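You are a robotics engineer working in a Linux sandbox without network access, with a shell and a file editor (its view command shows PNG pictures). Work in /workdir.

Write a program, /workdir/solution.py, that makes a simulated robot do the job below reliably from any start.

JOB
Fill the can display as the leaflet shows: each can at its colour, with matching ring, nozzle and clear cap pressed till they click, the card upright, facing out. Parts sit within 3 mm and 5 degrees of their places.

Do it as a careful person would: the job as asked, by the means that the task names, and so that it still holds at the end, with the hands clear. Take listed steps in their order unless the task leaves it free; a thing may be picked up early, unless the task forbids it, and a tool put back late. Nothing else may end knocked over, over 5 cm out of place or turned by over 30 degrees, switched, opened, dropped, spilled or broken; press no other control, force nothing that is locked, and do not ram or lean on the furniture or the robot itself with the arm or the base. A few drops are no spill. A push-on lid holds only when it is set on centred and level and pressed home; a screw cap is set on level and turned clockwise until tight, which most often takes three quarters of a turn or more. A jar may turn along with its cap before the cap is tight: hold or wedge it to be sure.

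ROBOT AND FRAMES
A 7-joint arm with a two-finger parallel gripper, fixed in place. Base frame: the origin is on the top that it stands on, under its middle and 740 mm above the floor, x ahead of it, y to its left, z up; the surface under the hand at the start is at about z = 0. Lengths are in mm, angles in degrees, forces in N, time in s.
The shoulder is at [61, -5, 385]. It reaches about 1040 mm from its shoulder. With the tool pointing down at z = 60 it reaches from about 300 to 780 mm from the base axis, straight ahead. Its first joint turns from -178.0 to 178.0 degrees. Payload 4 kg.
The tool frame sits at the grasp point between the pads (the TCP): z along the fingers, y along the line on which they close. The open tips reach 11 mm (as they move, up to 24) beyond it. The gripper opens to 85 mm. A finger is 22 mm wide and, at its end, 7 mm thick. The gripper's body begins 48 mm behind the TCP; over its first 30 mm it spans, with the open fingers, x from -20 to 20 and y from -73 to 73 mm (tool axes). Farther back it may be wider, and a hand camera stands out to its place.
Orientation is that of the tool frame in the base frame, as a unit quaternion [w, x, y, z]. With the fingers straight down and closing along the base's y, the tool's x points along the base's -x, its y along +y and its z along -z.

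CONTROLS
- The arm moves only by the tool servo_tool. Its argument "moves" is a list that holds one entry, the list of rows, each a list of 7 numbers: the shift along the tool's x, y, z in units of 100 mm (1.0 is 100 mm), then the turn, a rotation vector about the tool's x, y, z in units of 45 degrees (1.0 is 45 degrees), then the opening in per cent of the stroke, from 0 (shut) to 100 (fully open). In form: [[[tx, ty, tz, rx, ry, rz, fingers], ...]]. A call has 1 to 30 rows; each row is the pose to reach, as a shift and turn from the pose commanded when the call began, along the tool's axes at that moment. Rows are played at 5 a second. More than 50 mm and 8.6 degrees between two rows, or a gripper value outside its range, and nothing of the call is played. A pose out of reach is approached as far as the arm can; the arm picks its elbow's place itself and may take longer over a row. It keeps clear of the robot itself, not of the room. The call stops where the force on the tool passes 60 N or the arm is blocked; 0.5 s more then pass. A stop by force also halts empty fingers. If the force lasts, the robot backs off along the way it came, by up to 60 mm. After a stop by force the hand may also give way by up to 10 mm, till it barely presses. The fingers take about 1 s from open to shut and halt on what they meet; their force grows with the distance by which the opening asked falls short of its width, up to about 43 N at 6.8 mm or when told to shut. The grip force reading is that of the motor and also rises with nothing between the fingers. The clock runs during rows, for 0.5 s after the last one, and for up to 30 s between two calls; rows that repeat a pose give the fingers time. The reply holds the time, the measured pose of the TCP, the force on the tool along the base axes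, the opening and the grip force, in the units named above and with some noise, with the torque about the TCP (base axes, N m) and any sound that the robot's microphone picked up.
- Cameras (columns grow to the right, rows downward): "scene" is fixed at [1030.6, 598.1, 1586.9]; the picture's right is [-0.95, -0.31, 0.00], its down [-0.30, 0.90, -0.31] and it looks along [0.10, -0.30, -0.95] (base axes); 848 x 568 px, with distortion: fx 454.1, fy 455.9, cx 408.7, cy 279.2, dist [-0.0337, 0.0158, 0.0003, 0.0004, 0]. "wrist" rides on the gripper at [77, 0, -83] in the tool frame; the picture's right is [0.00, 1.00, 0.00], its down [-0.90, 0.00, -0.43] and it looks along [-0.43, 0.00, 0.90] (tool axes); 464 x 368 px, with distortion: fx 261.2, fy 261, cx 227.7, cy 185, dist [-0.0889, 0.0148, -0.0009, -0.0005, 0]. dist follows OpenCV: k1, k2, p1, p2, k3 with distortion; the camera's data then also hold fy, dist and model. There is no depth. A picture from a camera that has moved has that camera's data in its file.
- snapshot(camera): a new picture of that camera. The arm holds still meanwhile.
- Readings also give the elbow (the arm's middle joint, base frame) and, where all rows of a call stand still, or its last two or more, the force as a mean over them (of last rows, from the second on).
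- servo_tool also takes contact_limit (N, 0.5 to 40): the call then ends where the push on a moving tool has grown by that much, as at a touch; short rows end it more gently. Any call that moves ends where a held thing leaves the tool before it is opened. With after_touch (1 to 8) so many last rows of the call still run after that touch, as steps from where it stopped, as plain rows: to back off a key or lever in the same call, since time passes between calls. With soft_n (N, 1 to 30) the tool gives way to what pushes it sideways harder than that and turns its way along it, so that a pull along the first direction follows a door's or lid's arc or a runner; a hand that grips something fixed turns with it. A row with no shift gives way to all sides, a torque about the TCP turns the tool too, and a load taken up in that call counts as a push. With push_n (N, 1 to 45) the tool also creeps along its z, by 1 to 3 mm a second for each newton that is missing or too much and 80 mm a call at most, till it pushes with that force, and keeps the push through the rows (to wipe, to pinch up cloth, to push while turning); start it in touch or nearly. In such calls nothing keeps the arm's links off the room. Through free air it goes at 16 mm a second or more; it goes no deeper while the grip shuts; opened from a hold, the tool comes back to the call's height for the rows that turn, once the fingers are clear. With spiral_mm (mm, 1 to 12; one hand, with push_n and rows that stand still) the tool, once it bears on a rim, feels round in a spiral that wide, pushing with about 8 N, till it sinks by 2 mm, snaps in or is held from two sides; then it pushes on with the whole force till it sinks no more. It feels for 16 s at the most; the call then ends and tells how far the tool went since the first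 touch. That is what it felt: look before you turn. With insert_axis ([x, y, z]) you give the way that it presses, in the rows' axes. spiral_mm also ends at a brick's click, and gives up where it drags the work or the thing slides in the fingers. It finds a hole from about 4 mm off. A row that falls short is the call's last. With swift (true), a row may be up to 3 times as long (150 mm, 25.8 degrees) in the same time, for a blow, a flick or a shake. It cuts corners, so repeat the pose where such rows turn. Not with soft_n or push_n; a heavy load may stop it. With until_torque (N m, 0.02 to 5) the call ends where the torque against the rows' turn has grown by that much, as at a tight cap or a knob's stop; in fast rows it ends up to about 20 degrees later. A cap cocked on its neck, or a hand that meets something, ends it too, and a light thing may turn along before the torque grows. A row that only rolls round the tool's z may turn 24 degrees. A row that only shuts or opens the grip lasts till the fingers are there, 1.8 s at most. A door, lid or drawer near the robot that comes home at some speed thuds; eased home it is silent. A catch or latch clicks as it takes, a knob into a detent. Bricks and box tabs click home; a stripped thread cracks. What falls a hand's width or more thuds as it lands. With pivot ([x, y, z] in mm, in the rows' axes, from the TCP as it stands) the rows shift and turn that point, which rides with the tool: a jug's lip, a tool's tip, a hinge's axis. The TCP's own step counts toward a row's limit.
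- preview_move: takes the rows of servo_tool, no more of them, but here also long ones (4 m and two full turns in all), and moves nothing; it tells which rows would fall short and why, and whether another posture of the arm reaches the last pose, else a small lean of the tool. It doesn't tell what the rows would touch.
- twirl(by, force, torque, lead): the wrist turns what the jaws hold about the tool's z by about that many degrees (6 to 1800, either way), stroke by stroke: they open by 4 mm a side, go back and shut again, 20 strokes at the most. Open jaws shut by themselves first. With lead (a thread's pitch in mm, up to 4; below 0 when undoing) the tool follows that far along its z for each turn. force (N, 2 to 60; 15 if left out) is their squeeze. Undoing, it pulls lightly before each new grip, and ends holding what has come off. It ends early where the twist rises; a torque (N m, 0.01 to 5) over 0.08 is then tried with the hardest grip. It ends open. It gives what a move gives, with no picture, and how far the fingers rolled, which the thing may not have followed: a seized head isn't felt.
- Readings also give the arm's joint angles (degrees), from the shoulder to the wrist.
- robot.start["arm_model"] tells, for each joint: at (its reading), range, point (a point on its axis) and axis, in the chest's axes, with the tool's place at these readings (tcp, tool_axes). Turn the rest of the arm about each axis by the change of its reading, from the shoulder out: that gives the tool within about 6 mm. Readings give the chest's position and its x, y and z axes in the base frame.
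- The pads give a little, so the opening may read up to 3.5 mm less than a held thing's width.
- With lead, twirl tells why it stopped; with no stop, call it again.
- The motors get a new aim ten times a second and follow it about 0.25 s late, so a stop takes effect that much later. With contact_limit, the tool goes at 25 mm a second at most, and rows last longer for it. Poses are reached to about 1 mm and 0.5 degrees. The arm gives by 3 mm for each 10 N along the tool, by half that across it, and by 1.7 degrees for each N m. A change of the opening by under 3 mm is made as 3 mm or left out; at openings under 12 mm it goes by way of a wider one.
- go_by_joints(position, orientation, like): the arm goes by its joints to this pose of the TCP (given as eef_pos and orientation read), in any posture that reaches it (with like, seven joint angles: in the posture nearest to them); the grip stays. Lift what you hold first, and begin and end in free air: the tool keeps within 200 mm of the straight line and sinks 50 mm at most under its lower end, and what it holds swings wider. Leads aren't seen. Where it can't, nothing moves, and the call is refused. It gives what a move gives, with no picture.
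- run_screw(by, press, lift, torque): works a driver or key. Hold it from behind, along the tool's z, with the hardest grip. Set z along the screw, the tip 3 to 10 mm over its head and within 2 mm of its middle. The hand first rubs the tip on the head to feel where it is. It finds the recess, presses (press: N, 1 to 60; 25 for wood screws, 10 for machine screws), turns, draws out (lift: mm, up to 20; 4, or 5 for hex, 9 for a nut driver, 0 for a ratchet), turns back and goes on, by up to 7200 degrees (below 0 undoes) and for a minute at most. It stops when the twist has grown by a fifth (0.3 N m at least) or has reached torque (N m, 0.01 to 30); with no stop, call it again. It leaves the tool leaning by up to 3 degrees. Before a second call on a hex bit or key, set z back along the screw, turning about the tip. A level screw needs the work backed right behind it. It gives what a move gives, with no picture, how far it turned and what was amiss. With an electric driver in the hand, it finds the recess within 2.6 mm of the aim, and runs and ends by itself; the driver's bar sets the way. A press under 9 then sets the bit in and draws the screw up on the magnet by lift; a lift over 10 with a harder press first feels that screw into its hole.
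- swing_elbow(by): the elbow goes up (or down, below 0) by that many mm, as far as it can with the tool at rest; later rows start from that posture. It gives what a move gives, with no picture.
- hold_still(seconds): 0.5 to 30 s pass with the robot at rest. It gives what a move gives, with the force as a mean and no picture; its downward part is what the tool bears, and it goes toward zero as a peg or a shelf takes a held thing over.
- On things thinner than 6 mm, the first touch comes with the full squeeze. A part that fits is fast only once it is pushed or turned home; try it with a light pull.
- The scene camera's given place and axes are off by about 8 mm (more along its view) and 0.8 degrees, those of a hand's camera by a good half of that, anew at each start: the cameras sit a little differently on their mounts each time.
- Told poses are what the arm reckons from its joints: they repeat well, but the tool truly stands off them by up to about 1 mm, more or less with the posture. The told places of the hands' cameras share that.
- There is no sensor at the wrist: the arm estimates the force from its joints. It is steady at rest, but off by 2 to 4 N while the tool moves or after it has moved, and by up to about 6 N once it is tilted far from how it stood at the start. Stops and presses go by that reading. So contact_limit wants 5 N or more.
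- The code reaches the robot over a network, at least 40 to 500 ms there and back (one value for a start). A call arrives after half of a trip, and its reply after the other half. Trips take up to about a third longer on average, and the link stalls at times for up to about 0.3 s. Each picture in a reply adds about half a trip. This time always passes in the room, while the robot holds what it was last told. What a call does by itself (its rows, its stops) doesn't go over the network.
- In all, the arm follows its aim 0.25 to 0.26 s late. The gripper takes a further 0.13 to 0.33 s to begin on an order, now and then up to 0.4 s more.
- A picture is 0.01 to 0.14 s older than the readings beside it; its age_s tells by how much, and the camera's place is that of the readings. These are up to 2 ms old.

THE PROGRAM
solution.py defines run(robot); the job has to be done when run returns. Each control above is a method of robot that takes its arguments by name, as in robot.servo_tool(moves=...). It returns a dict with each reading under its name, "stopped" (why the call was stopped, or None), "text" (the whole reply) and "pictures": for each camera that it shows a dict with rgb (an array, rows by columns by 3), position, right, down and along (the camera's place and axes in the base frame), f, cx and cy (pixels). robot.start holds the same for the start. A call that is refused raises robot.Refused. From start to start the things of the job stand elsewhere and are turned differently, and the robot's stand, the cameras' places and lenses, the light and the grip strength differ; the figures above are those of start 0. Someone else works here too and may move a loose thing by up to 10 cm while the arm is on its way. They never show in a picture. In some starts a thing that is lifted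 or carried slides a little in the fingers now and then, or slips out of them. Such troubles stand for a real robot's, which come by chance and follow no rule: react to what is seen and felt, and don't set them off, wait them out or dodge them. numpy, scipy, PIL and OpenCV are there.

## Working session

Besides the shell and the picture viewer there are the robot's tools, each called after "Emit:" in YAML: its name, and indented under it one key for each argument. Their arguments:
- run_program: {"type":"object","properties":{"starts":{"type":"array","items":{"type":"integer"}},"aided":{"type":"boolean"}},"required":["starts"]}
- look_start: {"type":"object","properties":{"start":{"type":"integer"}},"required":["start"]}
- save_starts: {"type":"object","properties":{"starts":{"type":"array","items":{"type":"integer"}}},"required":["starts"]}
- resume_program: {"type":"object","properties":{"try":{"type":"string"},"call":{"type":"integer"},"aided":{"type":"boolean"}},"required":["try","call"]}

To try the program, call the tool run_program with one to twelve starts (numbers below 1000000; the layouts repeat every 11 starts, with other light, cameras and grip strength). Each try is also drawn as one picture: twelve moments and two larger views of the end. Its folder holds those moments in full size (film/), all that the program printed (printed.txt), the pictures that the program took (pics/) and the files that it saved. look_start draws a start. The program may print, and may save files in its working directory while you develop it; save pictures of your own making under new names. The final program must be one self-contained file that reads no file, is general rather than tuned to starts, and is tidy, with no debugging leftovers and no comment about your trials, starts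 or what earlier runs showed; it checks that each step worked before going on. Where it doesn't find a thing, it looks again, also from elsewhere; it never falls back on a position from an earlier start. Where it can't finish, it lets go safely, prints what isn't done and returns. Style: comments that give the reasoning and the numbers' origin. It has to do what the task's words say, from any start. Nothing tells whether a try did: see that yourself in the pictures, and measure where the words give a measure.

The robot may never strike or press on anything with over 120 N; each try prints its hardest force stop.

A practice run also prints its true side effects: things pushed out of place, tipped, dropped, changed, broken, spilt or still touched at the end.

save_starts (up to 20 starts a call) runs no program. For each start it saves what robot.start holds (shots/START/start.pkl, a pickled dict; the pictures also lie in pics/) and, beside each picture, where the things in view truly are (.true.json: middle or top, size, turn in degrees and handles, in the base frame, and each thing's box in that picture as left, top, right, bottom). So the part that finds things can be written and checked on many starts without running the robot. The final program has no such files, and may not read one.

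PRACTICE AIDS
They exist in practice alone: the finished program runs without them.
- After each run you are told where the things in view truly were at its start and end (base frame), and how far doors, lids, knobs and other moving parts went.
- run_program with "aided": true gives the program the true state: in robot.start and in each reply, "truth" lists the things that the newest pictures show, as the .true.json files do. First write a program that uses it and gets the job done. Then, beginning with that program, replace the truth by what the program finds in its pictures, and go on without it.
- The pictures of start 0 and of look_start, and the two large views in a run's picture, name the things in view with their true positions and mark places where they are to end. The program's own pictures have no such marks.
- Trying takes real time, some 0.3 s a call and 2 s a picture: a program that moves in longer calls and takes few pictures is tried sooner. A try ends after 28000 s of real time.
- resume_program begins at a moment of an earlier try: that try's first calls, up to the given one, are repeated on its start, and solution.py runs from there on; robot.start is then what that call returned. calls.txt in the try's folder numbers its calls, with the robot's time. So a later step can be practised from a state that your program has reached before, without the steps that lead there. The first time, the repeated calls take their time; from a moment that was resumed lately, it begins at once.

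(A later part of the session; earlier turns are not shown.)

View /workdir/my/a.png

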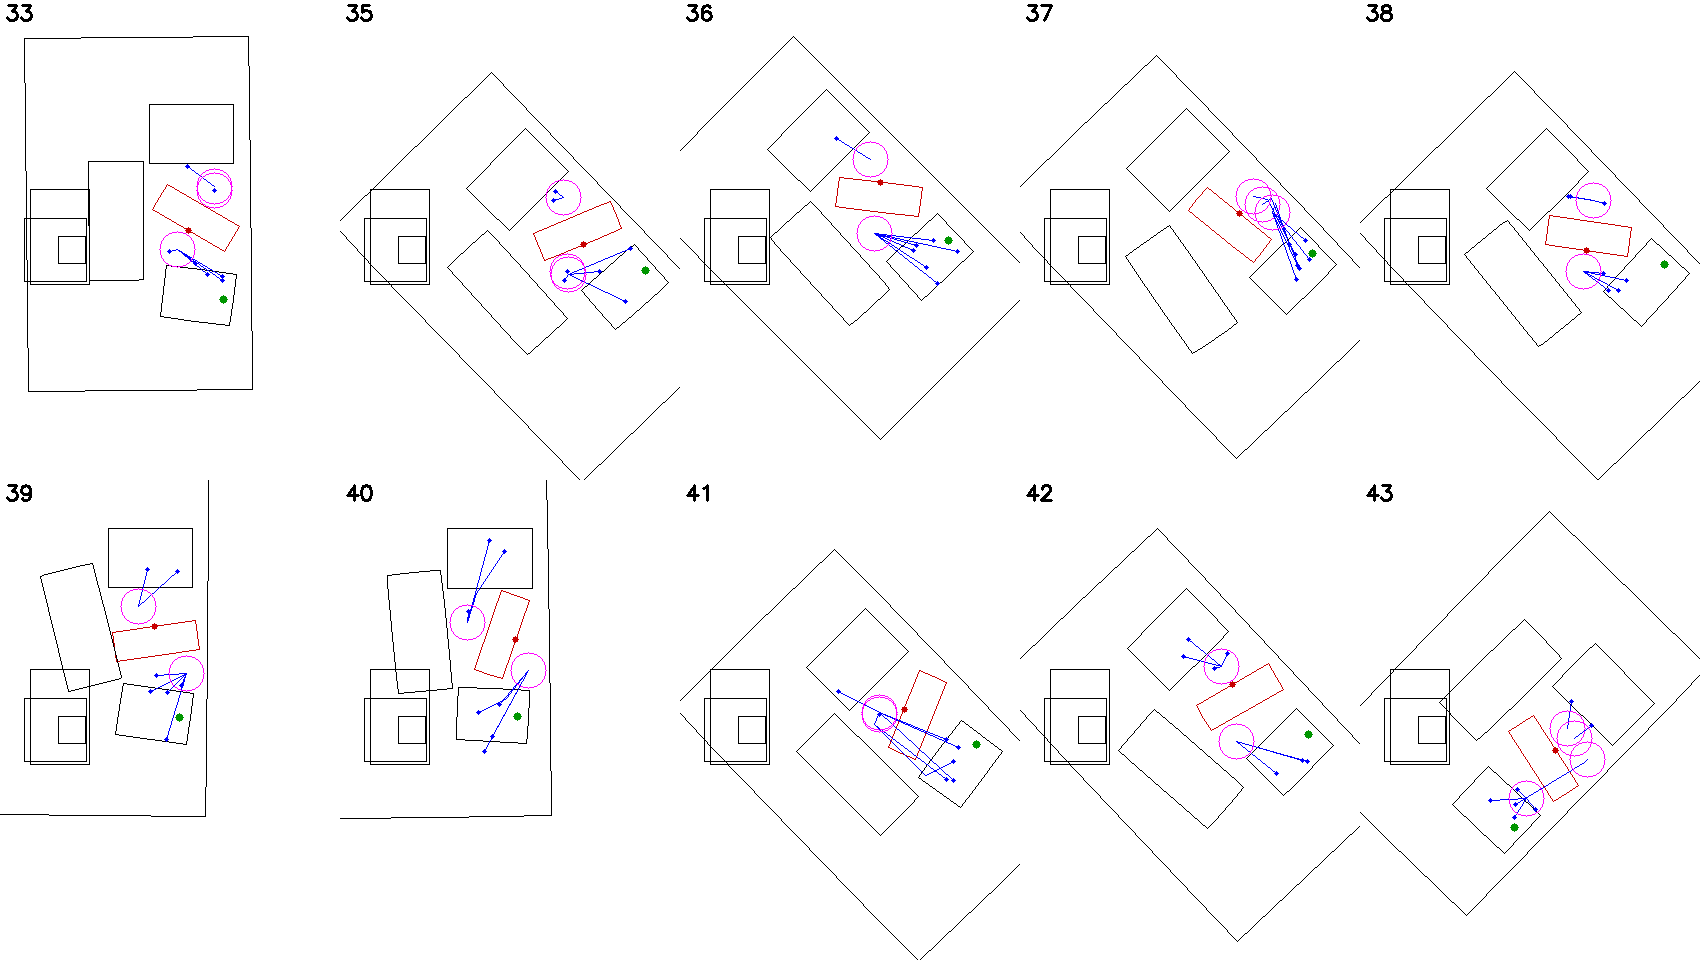

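```bash
cd /workdir/my; wc -l src/*.py; cat src/g_plan.py
```

```text
    91 src/a_geometry.py
   314 src/b_things.py
    91 src/c_armmodel.py
   222 src/d_vision.py
   391 src/e_scene.py
   221 src/f_arm.py
   258 src/g_plan.py
   560 src/h_job.py
   118 src/z_debug.py
    26 src/z_exp1.py
    38 src/z_exp2.py
  2330 total


# ------------------------------------------------------------------------- choosing hand poses

PLAY = 8            # between each open finger and a part: several times the error of a fit
RUN_UP = 78         # a flat card is turned this far from the holder, which its corners then miss by 14 mm


def crowding(gap):
    """The cost of passing a thing by this gap."""
    return np.where(gap > 2.5, 3 * np.maximum(1 - gap / 20, 0) ** 2, np.inf)


def firmness(part, grip):
    """How much of the part's wall the pads (22 by 37 mm) bear on, as a share of what is needed."""
    x, _, z = np.moveaxis(apply(grip, np.outer(np.linspace(*part.wall, 60), Z)), -1, 0)
    tip = fingertip(part.width)
    borne = (part.wall[1] - part.wall[0]) * ((abs(x) < 10.5) & (z < tip) & (z > tip - 37)).mean(-1)
    return np.minimum(borne / part.bearing, 1)


def grips(part):
    """The ways to hold a part, as its poses in the tool frame, and what each costs. The hand may
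    lean about the line of closing, and the pads may bear nearer their tips or corners."""
    hold, lean, depth, side = grid(part.holds, np.arange(-180, 180, 10), [-1, .5, 2, 4, 6.5, 10, 15], [0, -3, 3, -6, 6])
    axes = downward(0, lean)
    offset = np.stack([side, 0 * side, depth - fingertip(part.width)], -1)
    held = inv(pose(np.outer(hold, Z) + (axes @ offset[..., None])[..., 0], axes))
    firm, body = firmness(part, held), hand_balls(part.width)[-15:]
    fits = (firm > .35) & ((part.distance(body[:, :3], held) - body[:, 3]).min(1) > 5)
    held, cost = held[fits], (3 * (1 - firm) + .03 * abs(side) + .3 * (hold != part.holds[0]))[fits]
    if part.round:
        return held, cost
    return np.vstack([held, held @ pose(axes=about(Z, 180))]), np.tile(cost, 2)


def upright_grip(card, grip):
    """The card held by the middle of its upper edge, facing the same way as in this grip."""
    tool = pose((card.height + fingertip(card.width) - 10) * Z, downward(180 * (grip[1, 1] < 0)))
    return inv(tool)


class Planner:
    """Chooses where the hand should stand to look at, take or put a thing."""

    def __init__(self, arm):
        self.arm, self.scene = arm, arm.scene
        # Where a part may be brought, each with the cost of the further handling that it leaves.
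        self.goals = [(self.seat_poses, 0), (self.standing_poses, 4), (self.lying_poses, 12)]

    def vantage(self, place, distance, earlier, subject, side):
        """A posture from which the camera sees a place: from another side than in the earlier views, or
        from the side asked for."""
        heading, pitch, scale = grid(HEADINGS, [12, 25, 38, 50], [1, 1.25, 1.6])
        axes = downward(heading, pitch - 18)
        # The place is to show a little above the picture's middle, clear of the fingers.
        sight = axes @ about(-Y, 18) @ Z
        eyes = place - sight * (distance * scale)[:, None]
        joints, cost = easiest(pose(eyes - axes @ CAMERA[:3, 3], axes))
        cost = cost / 2 + 2 * (scale - 1) + abs(pitch - 30) / 40 + abs(joints - self.arm.joints).max(1) / 120
        cost += 8 * sight @ side
        for view in earlier:
            other = (place - view.T[:3, 3]) / norm(place - view.T[:3, 3])
            cost += 4 * np.maximum(1 - norm(sight - other, axis=1) / .7, 0)
        if len(subject) == 1:
            cost += [3 * (not subject[0].shows_from(eye)) for eye in eyes]
        rays = place + (eyes - place)[:, None] * np.linspace(.1, 1, 19)[:, None]
        for thing in self.scene.known(subject):
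            cost += .3 * np.clip(12 - thing.distance(rays).min(1), 0, 15)
        usable = np.flatnonzero(np.isfinite(cost))
        if len(usable):
            cost[usable] += crowding((self.arm.clearance(joints[usable]) - 20) / 2)
        if not np.isfinite(cost).any():
            raise Trouble('no place to look from')
        return joints[np.nanargmin(cost)]

    def rough_costs(self, part, T, tools):
        """What hand poses at a part in pose T cost by their lean and by the arm's posture alone. The
        fingertips' corners must stay above the part's lowest point."""
        lean, sideways = angle_from_up(-tools[..., :3, 2]), abs(tools[..., 2, 1])
        corners = tools[..., 2, 3] + fingertip(part.width) * tools[..., 2, 2] - 10 * abs(tools[..., 2, 0])
        cost = np.full(lean.shape, np.inf)
        usable = (lean < 66) & (sideways < .4) & (corners > apply(T, part.skin())[:, 2].min())
        if usable.any():
            cost[usable] = easiest(tools[usable])[1] + (lean[usable] / 40) ** 2 + 3 * sideways[usable]
        return cost

    def path_costs(self, paths, opening, **surroundings):
        """What each of these series of hand poses costs in strain and crowding, and its postures."""
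        both = postures(paths)
        strains = strain(both).max(1)
        joints = both[np.arange(len(both)), :, strains.argmin(1)]
        cost = strains.min(1) / 2 + abs(np.diff(joints, axis=1)).max((1, 2)) / 60
        usable = np.isfinite(cost)
        cost[~usable] = np.inf
        if usable.any():
            gaps = self.arm.clearance(joints[usable].reshape(-1, 7), opening, False, **surroundings)
            cost[usable] += crowding(gaps.reshape(usable.sum(), -1).min(1))
        return cost, joints

    def best_pose(self, part, tools, rough, rise, play, **surroundings):
        """Of these hand poses at a part, the cheapest that can also be come to from straight above."""
        tools, rough = tools[np.argsort(rough)[:48]], np.sort(rough)[:48]
        column = shifted(tools[:, None], np.outer([0, 12, 30, rise / 2, rise], Z))
        cost, joints = self.path_costs(column, part.width + 2 * play, **surroundings)
        cost += rough
        usable = np.flatnonzero(np.isfinite(cost))
        if not len(usable):
            return np.inf, None, None
        cost[usable] += crowding(self.arm.clearance(joints[usable, 0], part.width, False, **surroundings)) / 2
        return cost.min(), tools[cost.argmin()], joints[cost.argmin(), -1]

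    def surroundings(self, part, T):
        """What counts as being in the way of the hand at a part in pose T. On a can the fingers come
        close to what is under the part, and need only stay above the part's underside."""
        under = [p for p in self.scene.parts if p.seated and norm((p.centre - T[:3, 3])[:2]) < 25 and T[2, 3] > 90]
        return dict(ignore=[part] + under, floor=T[2, 3] if under else 0)

    def take_poses(self, part):
        """The part's frame turned every way that makes no difference, beginning with its y level."""
        if not part.round:
            return part.T[None]
        up = part.T[2, :3]
        return part.T @ pose(axes=about(Z, HEADINGS + np.degrees(np.arctan2(up[1], up[0]))))

    def seat_poses(self, part):
        """The poses in which the part is home. The card may lean out a little in its slot, which takes
        the hand away from the caps."""
        turns = about(Z, HEADINGS) if part.round else about(X, [0, 4])
        return self.scene.home(part) @ pose(part.short * Z, turns)

    def spare_places(self, part, radius):
        """A few free, flat spots within easy reach, well apart, and their bearings from the arm."""
        places = chart_points(0, step=20).reshape(-1, 3)
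        places[:, 2] = self.scene.floor(places)
        room = np.min([t.distance(places + 15 * Z) for t in self.scene.known([part]) + ROBOT]
                      + [self.scene.inside_table(places)], 0)
        footprint = cylindrical(radius + 30, np.radians(HEADINGS), 0)
        flat = (self.scene.floor(places[:, None] + footprint) == places[:, 2:]).all(1)
        x, y, _ = (places - SHOULDER).T
        merit = np.minimum(room, 150) - np.maximum(abs(np.hypot(x, y) - 520) - 80, 0)
        merit -= .03 * norm(places - self.scene.holder.centre, axis=1) + 1000 * (~flat | (room < radius + 25) | (x < 130))
        chosen = []
        while len(chosen) < 3 and merit.max() > -500:
            chosen.append(merit.argmax())
            merit[norm(places - places[chosen[-1]], axis=1) < 130] = -np.inf
        if not chosen:
            raise Trouble(f'there is no free spot for the {part.name}')
        return places[chosen, None], np.degrees(np.arctan2(y, x))[chosen, None]

    def standing_poses(self, part):
        """The card stands in the arm's own plane, where the hand rights itself by the wrist's bend alone."""
        places, bearings = self.spare_places(part, part.size[0] / 2)
        return on_surface(places, bearings + (HEADINGS if part.round else [0, 180])).reshape(-1, 4, 4)

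    def lying_poses(self, part):
        """The ways to lay a part down from which it is best stood up."""
        places, bearings = self.spare_places(part, part.height / 2)
        poses = on_surface(places + part.width / 2 * Z, bearings + np.arange(0, 360, 90)).reshape(-1, 4, 4)
        poses, trial, costs = poses @ pose(-part.height / 2 * X, about(Y, 90)), copy.copy(part), []
        for trial.T in poses:
            costs.append(self.take(trial, self.goals[:2])[0])
        poses = poses[np.argsort(costs)[:np.isfinite(costs).sum().clip(1, 3)]]
        return np.vstack([poses, poses @ pose(axes=about(Z, 180))])

    def put(self, part, goal, poses, grip):
        """Cost, hand pose and posture above it for bringing a part in this grip to one of a goal's poses."""
        tools = poses @ inv(grip)
        cost, tool, above = self.best_pose(part, tools, self.rough_costs(part, poses[0], tools), part.entry + HOVER,
                                           6, **self.surroundings(part, poses[0]))
        if goal == self.seat_poses and part.snaps:
            cost += 15 * max(.85 - firmness(part, grip), 0)         # a push would twist it out of a scant grip
        if goal != self.seat_poses and not part.round and np.isfinite(cost):
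            cost += self.put(part, self.seat_poses, self.seat_poses(part), upright_grip(part, grip))[0]
        return cost, tool, above

    def bring(self, part, grip, may_insert):
        """Whether a part in this grip is best brought straight home, the hand pose for putting it,
        and the posture above that."""
        best = np.inf, False, None, None
        for goal, extra in self.goals[not may_insert:2 + part.round]:
            if extra < best[0]:
                cost, tool, above = self.put(part, goal, goal(part), grip)
                if cost + extra < best[0]:
                    best = cost + extra, goal == self.seat_poses, tool, above
        if best[2] is not None:
            return best[1:]
        # It sits too badly in the fingers for any of these, so it is just lowered till something touches.
        places, bearings = self.spare_places(part, part.height / 2)
        depth = max(apply(grip, part.skin())[:, 2].max(), fingertip(part.width))
        tools = pose(places + depth * Z, downward(bearings + HEADINGS)).reshape(-1, 4, 4)
        joints, cost = easiest(shifted(tools, HOVER * Z))
        return False, tools[cost.argmin()], joints[cost.argmin()]

    def take(self, part, goals=None):
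        """The cost, the hand pose at which to take a part, and the posture above it: chosen together
        with the pose for putting it, since the grip is the same for both."""
        held, weakness = grips(part)
        tools = self.take_poses(part) @ inv(held)[:, None]
        rough = self.rough_costs(part, part.T, tools)
        for tool in part.shunned:
            rough += 3 * (abs(tools[..., :3, :3] - tool[:3, :3]).max((-1, -2)) < .45)
        usable = np.flatnonzero(np.isfinite(rough.min(1)))
        best = np.inf, None, None
        for goal, extra in goals or self.goals[part.needs_standing:2 + part.round]:
            if extra >= best[0] or not len(usable):
                break
            poses = goal(part)
            turned = self.rough_costs(part, poses[0], poses @ inv(held[usable])[:, None]).min(1)
            bounds = extra + weakness[usable] + rough[usable].min(1) + turned
            for bound, i in sorted(zip(bounds, usable))[:100]:
                if bound >= best[0]:
                    break
                rise = max(part.top - tools[i, rough[i].argmin(), 2, 3] + 45, 50)
                cost, tool, joints = self.best_pose(part, tools[i], rough[i], rise,
                                                    PLAY, **self.surroundings(part, part.T))
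                cost += extra + weakness[i]
                if cost < best[0]:
                    cost += self.put(part, goal, poses, held[i])[0]
                if cost < best[0]:
                    best = cost, tool, joints
        return best

    def slide_costs(self, starts, ends):
        """What it costs to slide the flat card's middle along these lines: 1 for each 100 mm, and more
        for meeting a thing or a board's side, or for leaving the table."""
        scene, card = self.scene, self.scene.card
        rim = apply(card.T, rectangle(0, 32.5, 110, 65, 0, (4, 2))[:, [0, 2, 1]]) - card.centre
        way = (np.linspace(starts, ends, 20)[..., None, :] + rim) * [1, 1, 0]
        floors = scene.floor(way)
        blocked = (np.diff(floors, axis=0, prepend=floors[:1]) > 0).any(-1) & (floors.mean(-1) < BOARD_HEIGHT / 2)
        gaps = [thing.distance(way + 4 * Z) for thing in scene.known(scene.parts) + ROBOT] + [scene.inside_table(way)]
        blocked = blocked + 3 * (np.min(gaps, 0).min(-1) < 4)
        return norm((ends - starts)[..., :2], axis=-1) / 100 * (1 + blocked[1:].mean(0) * 5)

    def tipping_place(self):
        """The pose in which the flat card is best laid with its lower edge against the holder, and the
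        next straight leg of its way to where it can be turned into line with that."""
        scene, card, holder = self.scene, self.scene.card, self.scene.holder
        sides = np.array([pose(axes=about(Z, 90 * i)) @ pose([holder.size[i % 2] / 2, along, 2])
                          for i in range(4) for along in ((0, -45, 45, -90, 90) if i % 2 else (0,))])
        places = holder.T @ sides @ pose(axes=about(Y, 90) @ about(Z, 90 * np.sign(card.T[2, 1])))
        # It needs bare table to be turned on. Off the holder's middle, a push would turn the holder.
        middles = apply(places, RUN_UP * Z[None])
        yard = middles + cylindrical(66, np.radians(HEADINGS), 0)
        taken = (scene.floor(yard) > 0) | (scene.inside_table(yard) < 5) | (scene.leaflet.distance(yard) < 5)
        cost = 3 * taken.sum(1) + abs(sides[:, :2, 3]).min(1) / 200
        tips = apply(places, np.outer([RUN_UP + 55, RUN_UP, 15], Z)) + np.outer([35, 35, 78], Z)
        headings = [[[heading_of(place) + side]] for place in places for side in (90, -90)]
        paths = pose(tips.repeat(2, 0), downward(np.reshape(headings, (-1, 1))))
        cost += self.path_costs(paths, 50, ignore=[card])[0].reshape(-1, 2).min(1)
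        # One corner on the way will do to get round the holder or a board.
        corners = np.vstack([card.centre, chart_points(0, card.centre[:2], (400, 400), 50).reshape(-1, 3)])
        corners = corners[np.r_[True, np.isfinite(easiest(pose(corners[1:] + 30 * Z, downward(0)))[1])]]
        legs = self.slide_costs(*np.broadcast_arrays(card.centre, corners)) + np.arange(len(corners)).clip(0, 1)
        cost = cost[:, None] + legs + self.slide_costs(*np.broadcast_arrays(corners, middles))
        best, corner = np.unravel_index(cost.argmin(), cost.shape)
        return places[best], ((corners[corner] if corner else middles[best, 0]) - card.centre) * [1, 1, 0]
```

```bash
cd /workdir/my; sed -n 1,420p src/h_job.py
```

```text
# ----------------------------------------------------------------------------------- the job

HOVER = 45          # a carried part arrives this far above where it would first touch
# Where a part rests on its mate instead of going in, these offsets are tried in turn. A ring has
# the least play, 1.3 mm all round, so the offsets are that far apart.
PECKS = [(0, 0), (0, 0)] + [(r * np.cos(a), r * np.sin(a)) for r, turn in ((1.6, 0), (3, .5))
                            for a in (np.array([0, 3, 1, 4, 2, 5]) + turn) * np.pi / 3]
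# Overview pictures as (bearing, the camera's distance from the base axis, its height, its pitch outwards).
SWEEP = ([(b, 450, 520, 15) for b in (3, -25, -53)] + [(b, 390, 520, -15) for b in (-63, -30, 3, 36, 69)]
         + [(b, 450, 520, 15) for b in (80, 55, 30)])


class Job:
    def __init__(self, robot):
        self.scene = Scene()
        self.arm = Arm(robot, self.scene)
        self.planner = Planner(self.arm)
        self.holder_shows = None

    # -- looking

    def look_at(self, place, distance, count, subject=(), earlier=(), side=(0, 0, 0)):
        views = []
        for _ in range(count):
            self.arm.travel(self.planner.vantage(place, distance, [*earlier, *views], subject, side))
            views.append(self.arm.look())
        return views

    def glance(self, *how, **more):
        """Like look_at, but a place that is out of the camera's reach just gives no pictures."""
        try:
            return self.look_at(*how, **more)
        except Dropped:
            raise
        except Trouble:
            return []

    def sweep(self):
        """Pictures of the whole table. Only the room straight ahead is known to be free, so the arm
        first swings there; from then on the hand stays well inside what it has seen to be table."""
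        arm, views, seen = self.arm, [], None
        arm.rise(max(400 - arm.T[2, 3], 0))
        x, y, _ = arm.T[:3, 3] - SHOULDER
        arm.travel(arm.joints - np.degrees(np.arctan2(y, x)) * np.eye(7)[0])
        for bearing, out, height, pitch in SWEEP:
            eye = SHOULDER * X + cylindrical(out, np.radians(bearing), height)
            if seen is None or abs(bearing) < 10 or cv2.pointPolygonTest(seen, tuple(eye[:2]), True) > 125:
                axes = downward(bearing + 180, -pitch - 25.5)
                arm.travel(easiest(pose(eye - axes @ CAMERA[:3, 3], axes))[0])
                views.append(arm.look())
                seen = cv2.convexHull(self.scene.bare_table(views))
        return views

    def survey(self):
        scene, arm = self.scene, self.arm
        arm.fingers(STROKE)
        views = self.sweep()
        scene.find_table(views)
        # A guess that has stood up to further looks needs less merit.
        for enough in (1.1, .95, .8, .65):
            count, found = len(views), scene.find_leaflet(views) > enough
            if not found:
                views += self.glance(scene.leaflet.centre, 480, 2, [scene.leaflet], views, -.3 * scene.leaflet.T[:3, 1])
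            for place in self.search_places(arm.T[:3, 3]):
                if sum(view.shows(place, 750) for view in views) < 2:
                    views += self.glance(place, 480, 1, earlier=views)
            if len(views) > count:
                scene.find_table(views)
            if found:
                break
        else:
            raise Trouble('the leaflet, which stands in the way of the arm, cannot be made out')
        arm.unknown_below = 140             # the cans are the next tallest
        if not scene.find_holder(views):
            views += self.search_holder()
        views += self.look_at(scene.holder.centre, 290, 4, [scene.holder])
        scene.calibrate(views)
        scene.fit([scene.leaflet], views, 3 * SLIDE)
        scene.find_boards(views)
        # Most parts stand on or near the boards. Whatever else seems to be a part gets two close looks too.
        for board in scene.boards:
            views += self.look_at(board.centre, 330, 2)
        for _ in range(2):
            scene.find_parts(views)
            count = len(views)
            for part in scene.known([scene.leaflet, scene.holder]):
                close = [view for view in views if view.shows(part.centre, 450)]
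                views += self.look_at(part.centre, 300, 2 - len(close), scene.parts, close)
            if len(views) == count:
                break
        for part in scene.parts[:4] + [scene.card]:
            if part.T is None:
                self.search(part)
        arm.unknown_below = 0

    def search_places(self, near):
        """Places to look at, one picture's width apart over the table, the nearest first."""
        places = chart_points(0, step=220).reshape(-1, 3)
        places = places[(self.scene.inside_table(places) > 20) & (norm(places - SHOULDER * X, axis=1) < 950)]
        places = [p for p in places if min(t.distance(p[None] + Z)[0] for t in self.scene.known() + ROBOT) > 0]
        return sorted(places, key=lambda p: norm(p - near))

    def search_with(self, find, near, name):
        """Look round a place, then ever further off, till find succeeds on the latest pictures. A second
        round looks at the same places from other sides."""
        views, places = [], [near] + self.search_places(near)
        seen = [[] for _ in places]
        for place, earlier in list(zip(places, seen)) * 2:
            fresh = self.glance(place, 340, 2 + (place is near), earlier=earlier)
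            earlier += fresh
            views = views[-4:] + fresh
            if fresh and find(views):
                return views
        raise Halt(f'the {name} is nowhere to be seen')

    def search_holder(self):
        holder = self.scene.holder
        near = np.array([520., 0, 0]) if holder.T is None else holder.centre
        return self.search_with(self.scene.find_holder, near, holder.name)

    def search(self, part):
        near = self.scene.holder.centre if part.last_seen is None else part.last_seen
        part.T = None
        self.search_with(lambda views: self.scene.find(part, views), near, part.name)

    def examine(self, part):
        """Measure a loose part from two sides; from two more if it shows faintly or does not stand.
        Return the pictures, and whether they bear it out."""
        scene, views, needed = self.scene, [], part.evident

        def look_twice(within):
            for side in (.4, -.4):
                views.extend(self.look_at(part.centre, 165 + part.height / 2, 1, [part], views, side * part.telling))
            scene.locate(part, views, part.centre, within, part.T)
            return scene.presence(part, views)[0]

        present = look_twice(8 + part.height / 10)
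        if present > needed / 2 and (present < needed or part.toppled and part.round):
            look_twice(8)
            needed *= .75
        scene.right_way_up(part, views)
        present = scene.presence(part, views)[0] * scene.painted(part, views)
        return views, present > needed and not scene.gone(part, views)

    def inspect(self, part):
        """Make sure where a part is. Anything near it that has gone from its place is found again too,
        since it may now stand in the hand's way."""
        scene, part.missed_at = self.scene, []
        for _ in range(4):
            if part.T is None:
                self.search(part)
            part.last_seen = part.centre
            views, there = self.examine(part)
            if there:
                scene.settle(part, views)
                part.along = part.T[:3, 0]
                gone = [p for p in scene.known([part, scene.leaflet]) if not p.seated and scene.gone(p, views)]
                for other in gone:
                    self.find_again(other, views)
                if not gone or not scene.gone(part, self.look_at(part.centre, 200, 1, [part])):
                    return views
            part.missed_at.append(part.last_seen)
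            scene.find(part, views)
        raise Trouble(f'the {part.name} cannot be made out')

    def find_again(self, thing, views):
        if thing is self.scene.holder:
            if not self.scene.find_holder(views):
                self.search_holder()
        else:
            thing.last_seen = thing.centre
            if not self.scene.find(thing, views):
                self.search(thing)

    # -- taking

    def check_place(self, part, views):
        """Take one more picture of a part that the hand is coming to, and fit it afresh."""
        views.append(self.arm.look())
        before = part.T
        self.scene.fit([part], views, [1.5, 1.5, 0, 0, 0, 1.5], doubt=[2, 2, 0, 0, 0, 2])
        if norm(part.T[:3, 3] - before[:3, 3]) > 5 or self.scene.gone(part, views[-1:]):
            part.T = before
            raise Trouble(f'the {part.name} is no longer where it was')

    def pick(self, part):
        """Take a part and lift it. Tell whether it may go straight to its place."""
        arm, scene = self.arm, self.scene
        arm.fingers(STROKE)
        self.inspect(part)
        if part is scene.card:
            self.stand_card()
        _, tool, above = self.planner.take(part)
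        if tool is None:
            raise Trouble(f'the hand finds no room to take the {part.name}')
        relative, may_insert = inv(part.T) @ tool, not part.needs_standing
        arm.fingers(part.width + 2 * PLAY)
        arm.travel(above)
        top, views = arm.T[2, 3], []
        try:
            self.check_place(part, views)
            arm.reach(shifted(part.T @ relative, (top - tool[2, 3]) * Z))
            if arm.feel(part.T @ relative) and arm.T[2, 3] > tool[2, 3] + 2:
                part.shunned.append(tool)
                raise Trouble(f'the fingers met something beside the {part.name}')
            self.check_place(part, views)
            arm.reach(part.T @ relative)
            arm.take(part)
        except Trouble:
            arm.rise(top - arm.T[2, 3])
            raise
        bottom = apply(arm.T @ arm.grip, part.skin())[:, 2].min()
        tops = [t.top for t in scene.known([scene.leaflet]) if t.distance(arm.T[None, :3, 3])[0] < 150]
        arm.rise(max(max(tops, default=0) + 20 - bottom, 60))
        return may_insert

    # -- a card that has fallen over

    def stand_card(self):
        """Lying flat, the card can't be taken by its faces, and a grip from edge to edge would spoil it. So
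        it is slid to a side of the holder, which the cans make heavy enough, and tipped up against that."""
        card = self.scene.card
        for _ in range(15):
            if not card.toppled:
                return
            if not card.lying:
                self.lay_card_down()
            else:
                place, way = self.planner.tipping_place()
                along, _, across = apply(inv(place), card.centre[None])[0]
                turn = (heading_of(place) - heading_of(card.T) + 180) % 360 - 180
                if abs(turn) < 12 and abs(along) < 14 and 0 < across < RUN_UP + 14:
                    self.tip_card_up(place @ pose(along * X))
                elif norm(way) > 14:
                    self.drag_card(way)
                else:
                    self.turn_card(np.clip(turn, -120, 120))
            self.arm.fingers(STROKE)
            self.check_display(self.inspect(card), None)
        raise Trouble('the card could not be stood up')

    def set_fingertips(self, paths, opening):
        """Feel the fingertips down at the start of the easiest of these paths. Return the hand's poses along
        it, at the height that was felt."""
        arm, paths = self.arm, paths @ pose(-fingertip(opening) * Z)
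        cost, joints = self.planner.path_costs(np.hstack([shifted(paths[:, :1], 60 * Z), shifted(paths, 12 * Z)]),
                                               opening, ignore=[self.scene.card])
        if not np.isfinite(cost.min()):
            raise Trouble('the hand finds no room at the card')
        path = paths[cost.argmin()]
        arm.fingers(opening)
        arm.travel(joints[cost.argmin(), 0])
        self.check_place(self.scene.card, [])
        arm.reach(shifted(path[0], 20 * Z))
        arm.feel(shifted(path[0], -12 * Z))
        return shifted(path, (arm.T - path[0])[2, 3] * Z)

    def drag_card(self, way):
        """The pads grip its face better than the table does."""
        card, share = self.scene.card, np.linspace(0, 1, 8)
        heading, lean = grid(HEADINGS, [5, 20, 35])
        axes = downward(heading[:, None], lean[:, None] * (1 - share) + 5 * share)
        path = self.set_fingertips(pose(card.centre + np.outer(share, way), axes), 20)
        self.arm.follow(path[1:], step=7, rest=3, push_n=TOUCH)
        self.arm.rise(60)
        card.T = shifted(card.T, way + (2 - card.centre[2]) * Z)

    def turn_card(self, by):
        """The fingers stand on either side of it without gripping, which gives it 13 degrees of slack."""
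        card = self.scene.card
        headings = heading_of(card.T) + np.add.outer([0, 180], np.linspace(0, by + 13 * np.sign(by), 10))
        path = self.set_fingertips(pose(card.centre, downward(headings)), card.height + 7)
        self.arm.follow(shifted(path, 1.5 * Z), rest=3)
        self.arm.rise(60)
        card.T = pose(card.centre, about(Z, by)) @ shifted(card.T, -card.centre)

    def tip_card_up(self, place):
        """The sides of the fingertips push its lower edge against the holder, and swing its upper edge round
        that, on a circle that is tight enough to pin it with 6 N. On a 4 mm edge that would not hold for long.
        So one finger leads and lifts the edge, while the other stays down and then takes over with its flank."""
        arm, card, out = self.arm, self.scene.card, place[:3, 2]
        angle = np.radians(np.r_[0, 0, 0, 0:14:2.7, 13.5, 13.5, 18:91:4.5])
        across, up = 58.5 * np.cos(angle) + 2.5 * np.sin(angle), 65 * np.sin(angle) - 1
        across[:2], up[0] = [((apply(card.T, card.skin()) - place[:3, 3]) @ out).max() + 9, 68], 0
        lead, drop = np.interp(np.arange(len(angle)), [8, 10], [4, -4]), np.clip(up - 1, 0, 13)
        # The fingertips are 22 mm wide and 57 mm apart, so a degree's turn parts them by a millimetre.
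        tips = place[:3, 3] + np.outer(across + 2 + 11, out) + np.outer(up - drop / 2, Z)
        axes = about(Z, lead) @ about(out, drop) @ downward(heading_of(place) + np.array([[90], [-90]]))
        arm.follow(self.set_fingertips(pose(tips, axes), 50)[1:], step=8, rest=2)
        arm.follow([shifted(arm.aim, 10 * out), shifted(arm.aim, 10 * out + 40 * Z)])
        card.T = on_surface((place[:3, 3] + 2 * out) * [1, 1, 0], heading_of(place))

    def lay_card_down(self):
        """It stands on its head, so it is pushed over, away from the holder."""
        arm, card = self.arm, self.scene.card
        away = card.T[:3, 1] * np.sign(card.T[:3, 1] @ (card.centre - self.scene.holder.centre))
        tips = card.centre + (26 + fingertip(0)) * Z + np.outer([-22, 20], away)
        paths = pose(tips, downward(HEADINGS)[:, None])
        cost, joints = self.planner.path_costs(np.hstack([shifted(paths[:, :1], 60 * Z), paths]), 0, ignore=[card])
        if not np.isfinite(cost.min()):
            raise Trouble('the hand finds no room at the card')
        arm.fingers(0)
        arm.travel(joints[cost.argmin(), 0])
        arm.follow(paths[cost.argmin()], step=10)
        arm.rise(60)
        card.last_seen, card.T = (card.centre + 40 * away) * [1, 1, 0], None

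    # -- putting

    def check_grip(self, view):
        """See whether the part has slid or swung between the pads. What lies behind it can feign
        that, so the same must show again from higher up, against another background. Only coloured
        parts show well enough in the hand; for the others it is left to feel."""
        arm = self.arm
        if arm.load is self.scene.card:
            return self.check_card_grip(view)
        grip = self.seen_grip(view) if arm.load.colour else arm.grip
        if not np.allclose(grip, arm.grip):
            arm.rise(35)
            again = self.seen_grip(arm.look())
            if norm(apply(again - grip, arm.load.skin()), axis=1).mean() < 1.5 + arm.load.height / 40:
                arm.grip, view.held[0].T = again, view.tool @ again

    def check_card_grip(self, view):
        """Measure where the card is along its length, if it hangs straight under the camera."""
        arm, held = self.arm, view.held[0]
        if abs(arm.grip[0, 2]) < .1:
            shifts = np.arange(-9, 9, .25)
            poses = held.T @ pose(np.outer(shifts, X))
            scores = view.match(held.ends, inv(view.T) @ poses, BLURS[1], view.unhidden(hand=False), True)
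            held.T = poses[(scores - abs(shifts) / 2).argmax()]
            arm.grip = inv(view.tool) @ held.T

    def seen_grip(self, view):
        """A picture from one side tells a slide, a shift and a swing apart poorly, so each further freedom
        must pay for itself with a clearly better match. Of a small part it can only tell a slide."""
        held = view.held[0]
        axes = view.tool[:3, :3] @ about(Y, np.degrees(np.arctan2(*view.tool[2, [0, 2]])))      # z is up
        score = self.scene.scorer([held], [view])
        slides = shifted(held.T, np.outer(np.linspace(-1, .5, 46) * min(held.height / 2, 20), axes[:, 2]))
        poses = [held.T, slides[score(slides, .5).argmax()]]
        for swing in (0, 3) if held.height > 30 else ():
            self.scene.fit([held], [view], [2, 0, 3, 0, swing, 0], axes)
            poses.append(held.T)
            held.T = poses[0]
        scores = score(np.array(poses), 1)
        self.report_grip(poses, scores[None], view)
        return inv(view.tool) @ poses[(scores / [1, 1.15, 1.3, 1.42][:len(poses)]).argmax()]

    def report_grip(self, *a):
        pass

    def check_display(self, views, pocket):
        """Measure the holder, and the can that a part is to go on. Tell whether it is about where it was."""
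        scene = self.scene
        before = scene.holder.T
        scene.fit(scene.display(), views, 2 * SLIDE)
        present, visible = scene.presence(scene.holder, views[-1:], scene.holder.outline)
        if visible > .1 and present < self.holder_shows:
            self.find_again(scene.holder, views[-1:])
            if abs(scene.holder.T - before).max() < 3:
                self.holder_shows = present - .1        # a false alarm
            return False
        if abs(scene.holder.T - before)[:3, 3].max() > 8 or norm(turn_between(before, scene.holder.T)) > 3:
            return False
        if pocket and scene.stack(pocket):
            scene.fit(scene.stack(pocket), views, [1, 1, 0, 0, 0, 0], doubt=[.6, .6, 0, 0, 0, 0])
        return True

    def hand_for(self, goal):
        """The hand pose, nearest to the present one, that holds the load at a goal."""
        arm = self.arm
        if arm.load.round:
            turn = goal[:3, :3].T @ (arm.aim @ arm.grip)[:3, :3]
            goal = goal @ pose(axes=about(Z, np.degrees(np.arctan2(turn[1, 0] - turn[0, 1], turn[0, 0] + turn[1, 1]))))
        return goal @ inv(arm.grip)

    def deliver(self, part, may_insert):
        """Bring the part in the hand home if this grip allows it, else to where it can be taken anew."""
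        arm = self.arm
        for _ in range(6):
            home, tool, above = self.planner.bring(part, arm.grip, may_insert)
            goal = tool @ arm.grip
            arm.travel(above)
            view = arm.look()
            self.check_grip(view)
            if norm(turn_between(self.hand_for(goal), tool)) > 8:
                continue
            if not home:
                self.set_down(part, goal)
                may_insert = True
            else:
                in_holder = inv(self.scene.home(part)) @ goal
                if self.check_display([view], part.pocket):
                    may_insert = self.insert(part, in_holder, view)
            if not arm.load:
                return
        raise Trouble(f'the {part.name} could not be brought to its place')

    def set_down(self, part, goal):
        arm = self.arm
        arm.reach(shifted(self.hand_for(goal), 12 * Z))
        arm.feel(shifted(self.hand_for(goal), -6 * Z))
        if part is self.scene.card:
            return self.regrip_card(goal[2, 3])
        arm.release()
        arm.rise(part.top - arm.T[2, 3] + 50)

    def regrip_card(self, floor):
        """Only an upright hand fits between the caps. So the card is stood on its edge, where the
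        half-open fingers keep it from falling while the hand rights itself about them."""
        arm, card = self.arm, self.scene.card
        arm.release(5)
        card.T = on_surface([*card.T[:2, 3], floor], heading_of(card.T))
        arm.reach(card.T @ inv(upright_grip(card, arm.grip)))
        arm.take(card)
        arm.rise(60)
```

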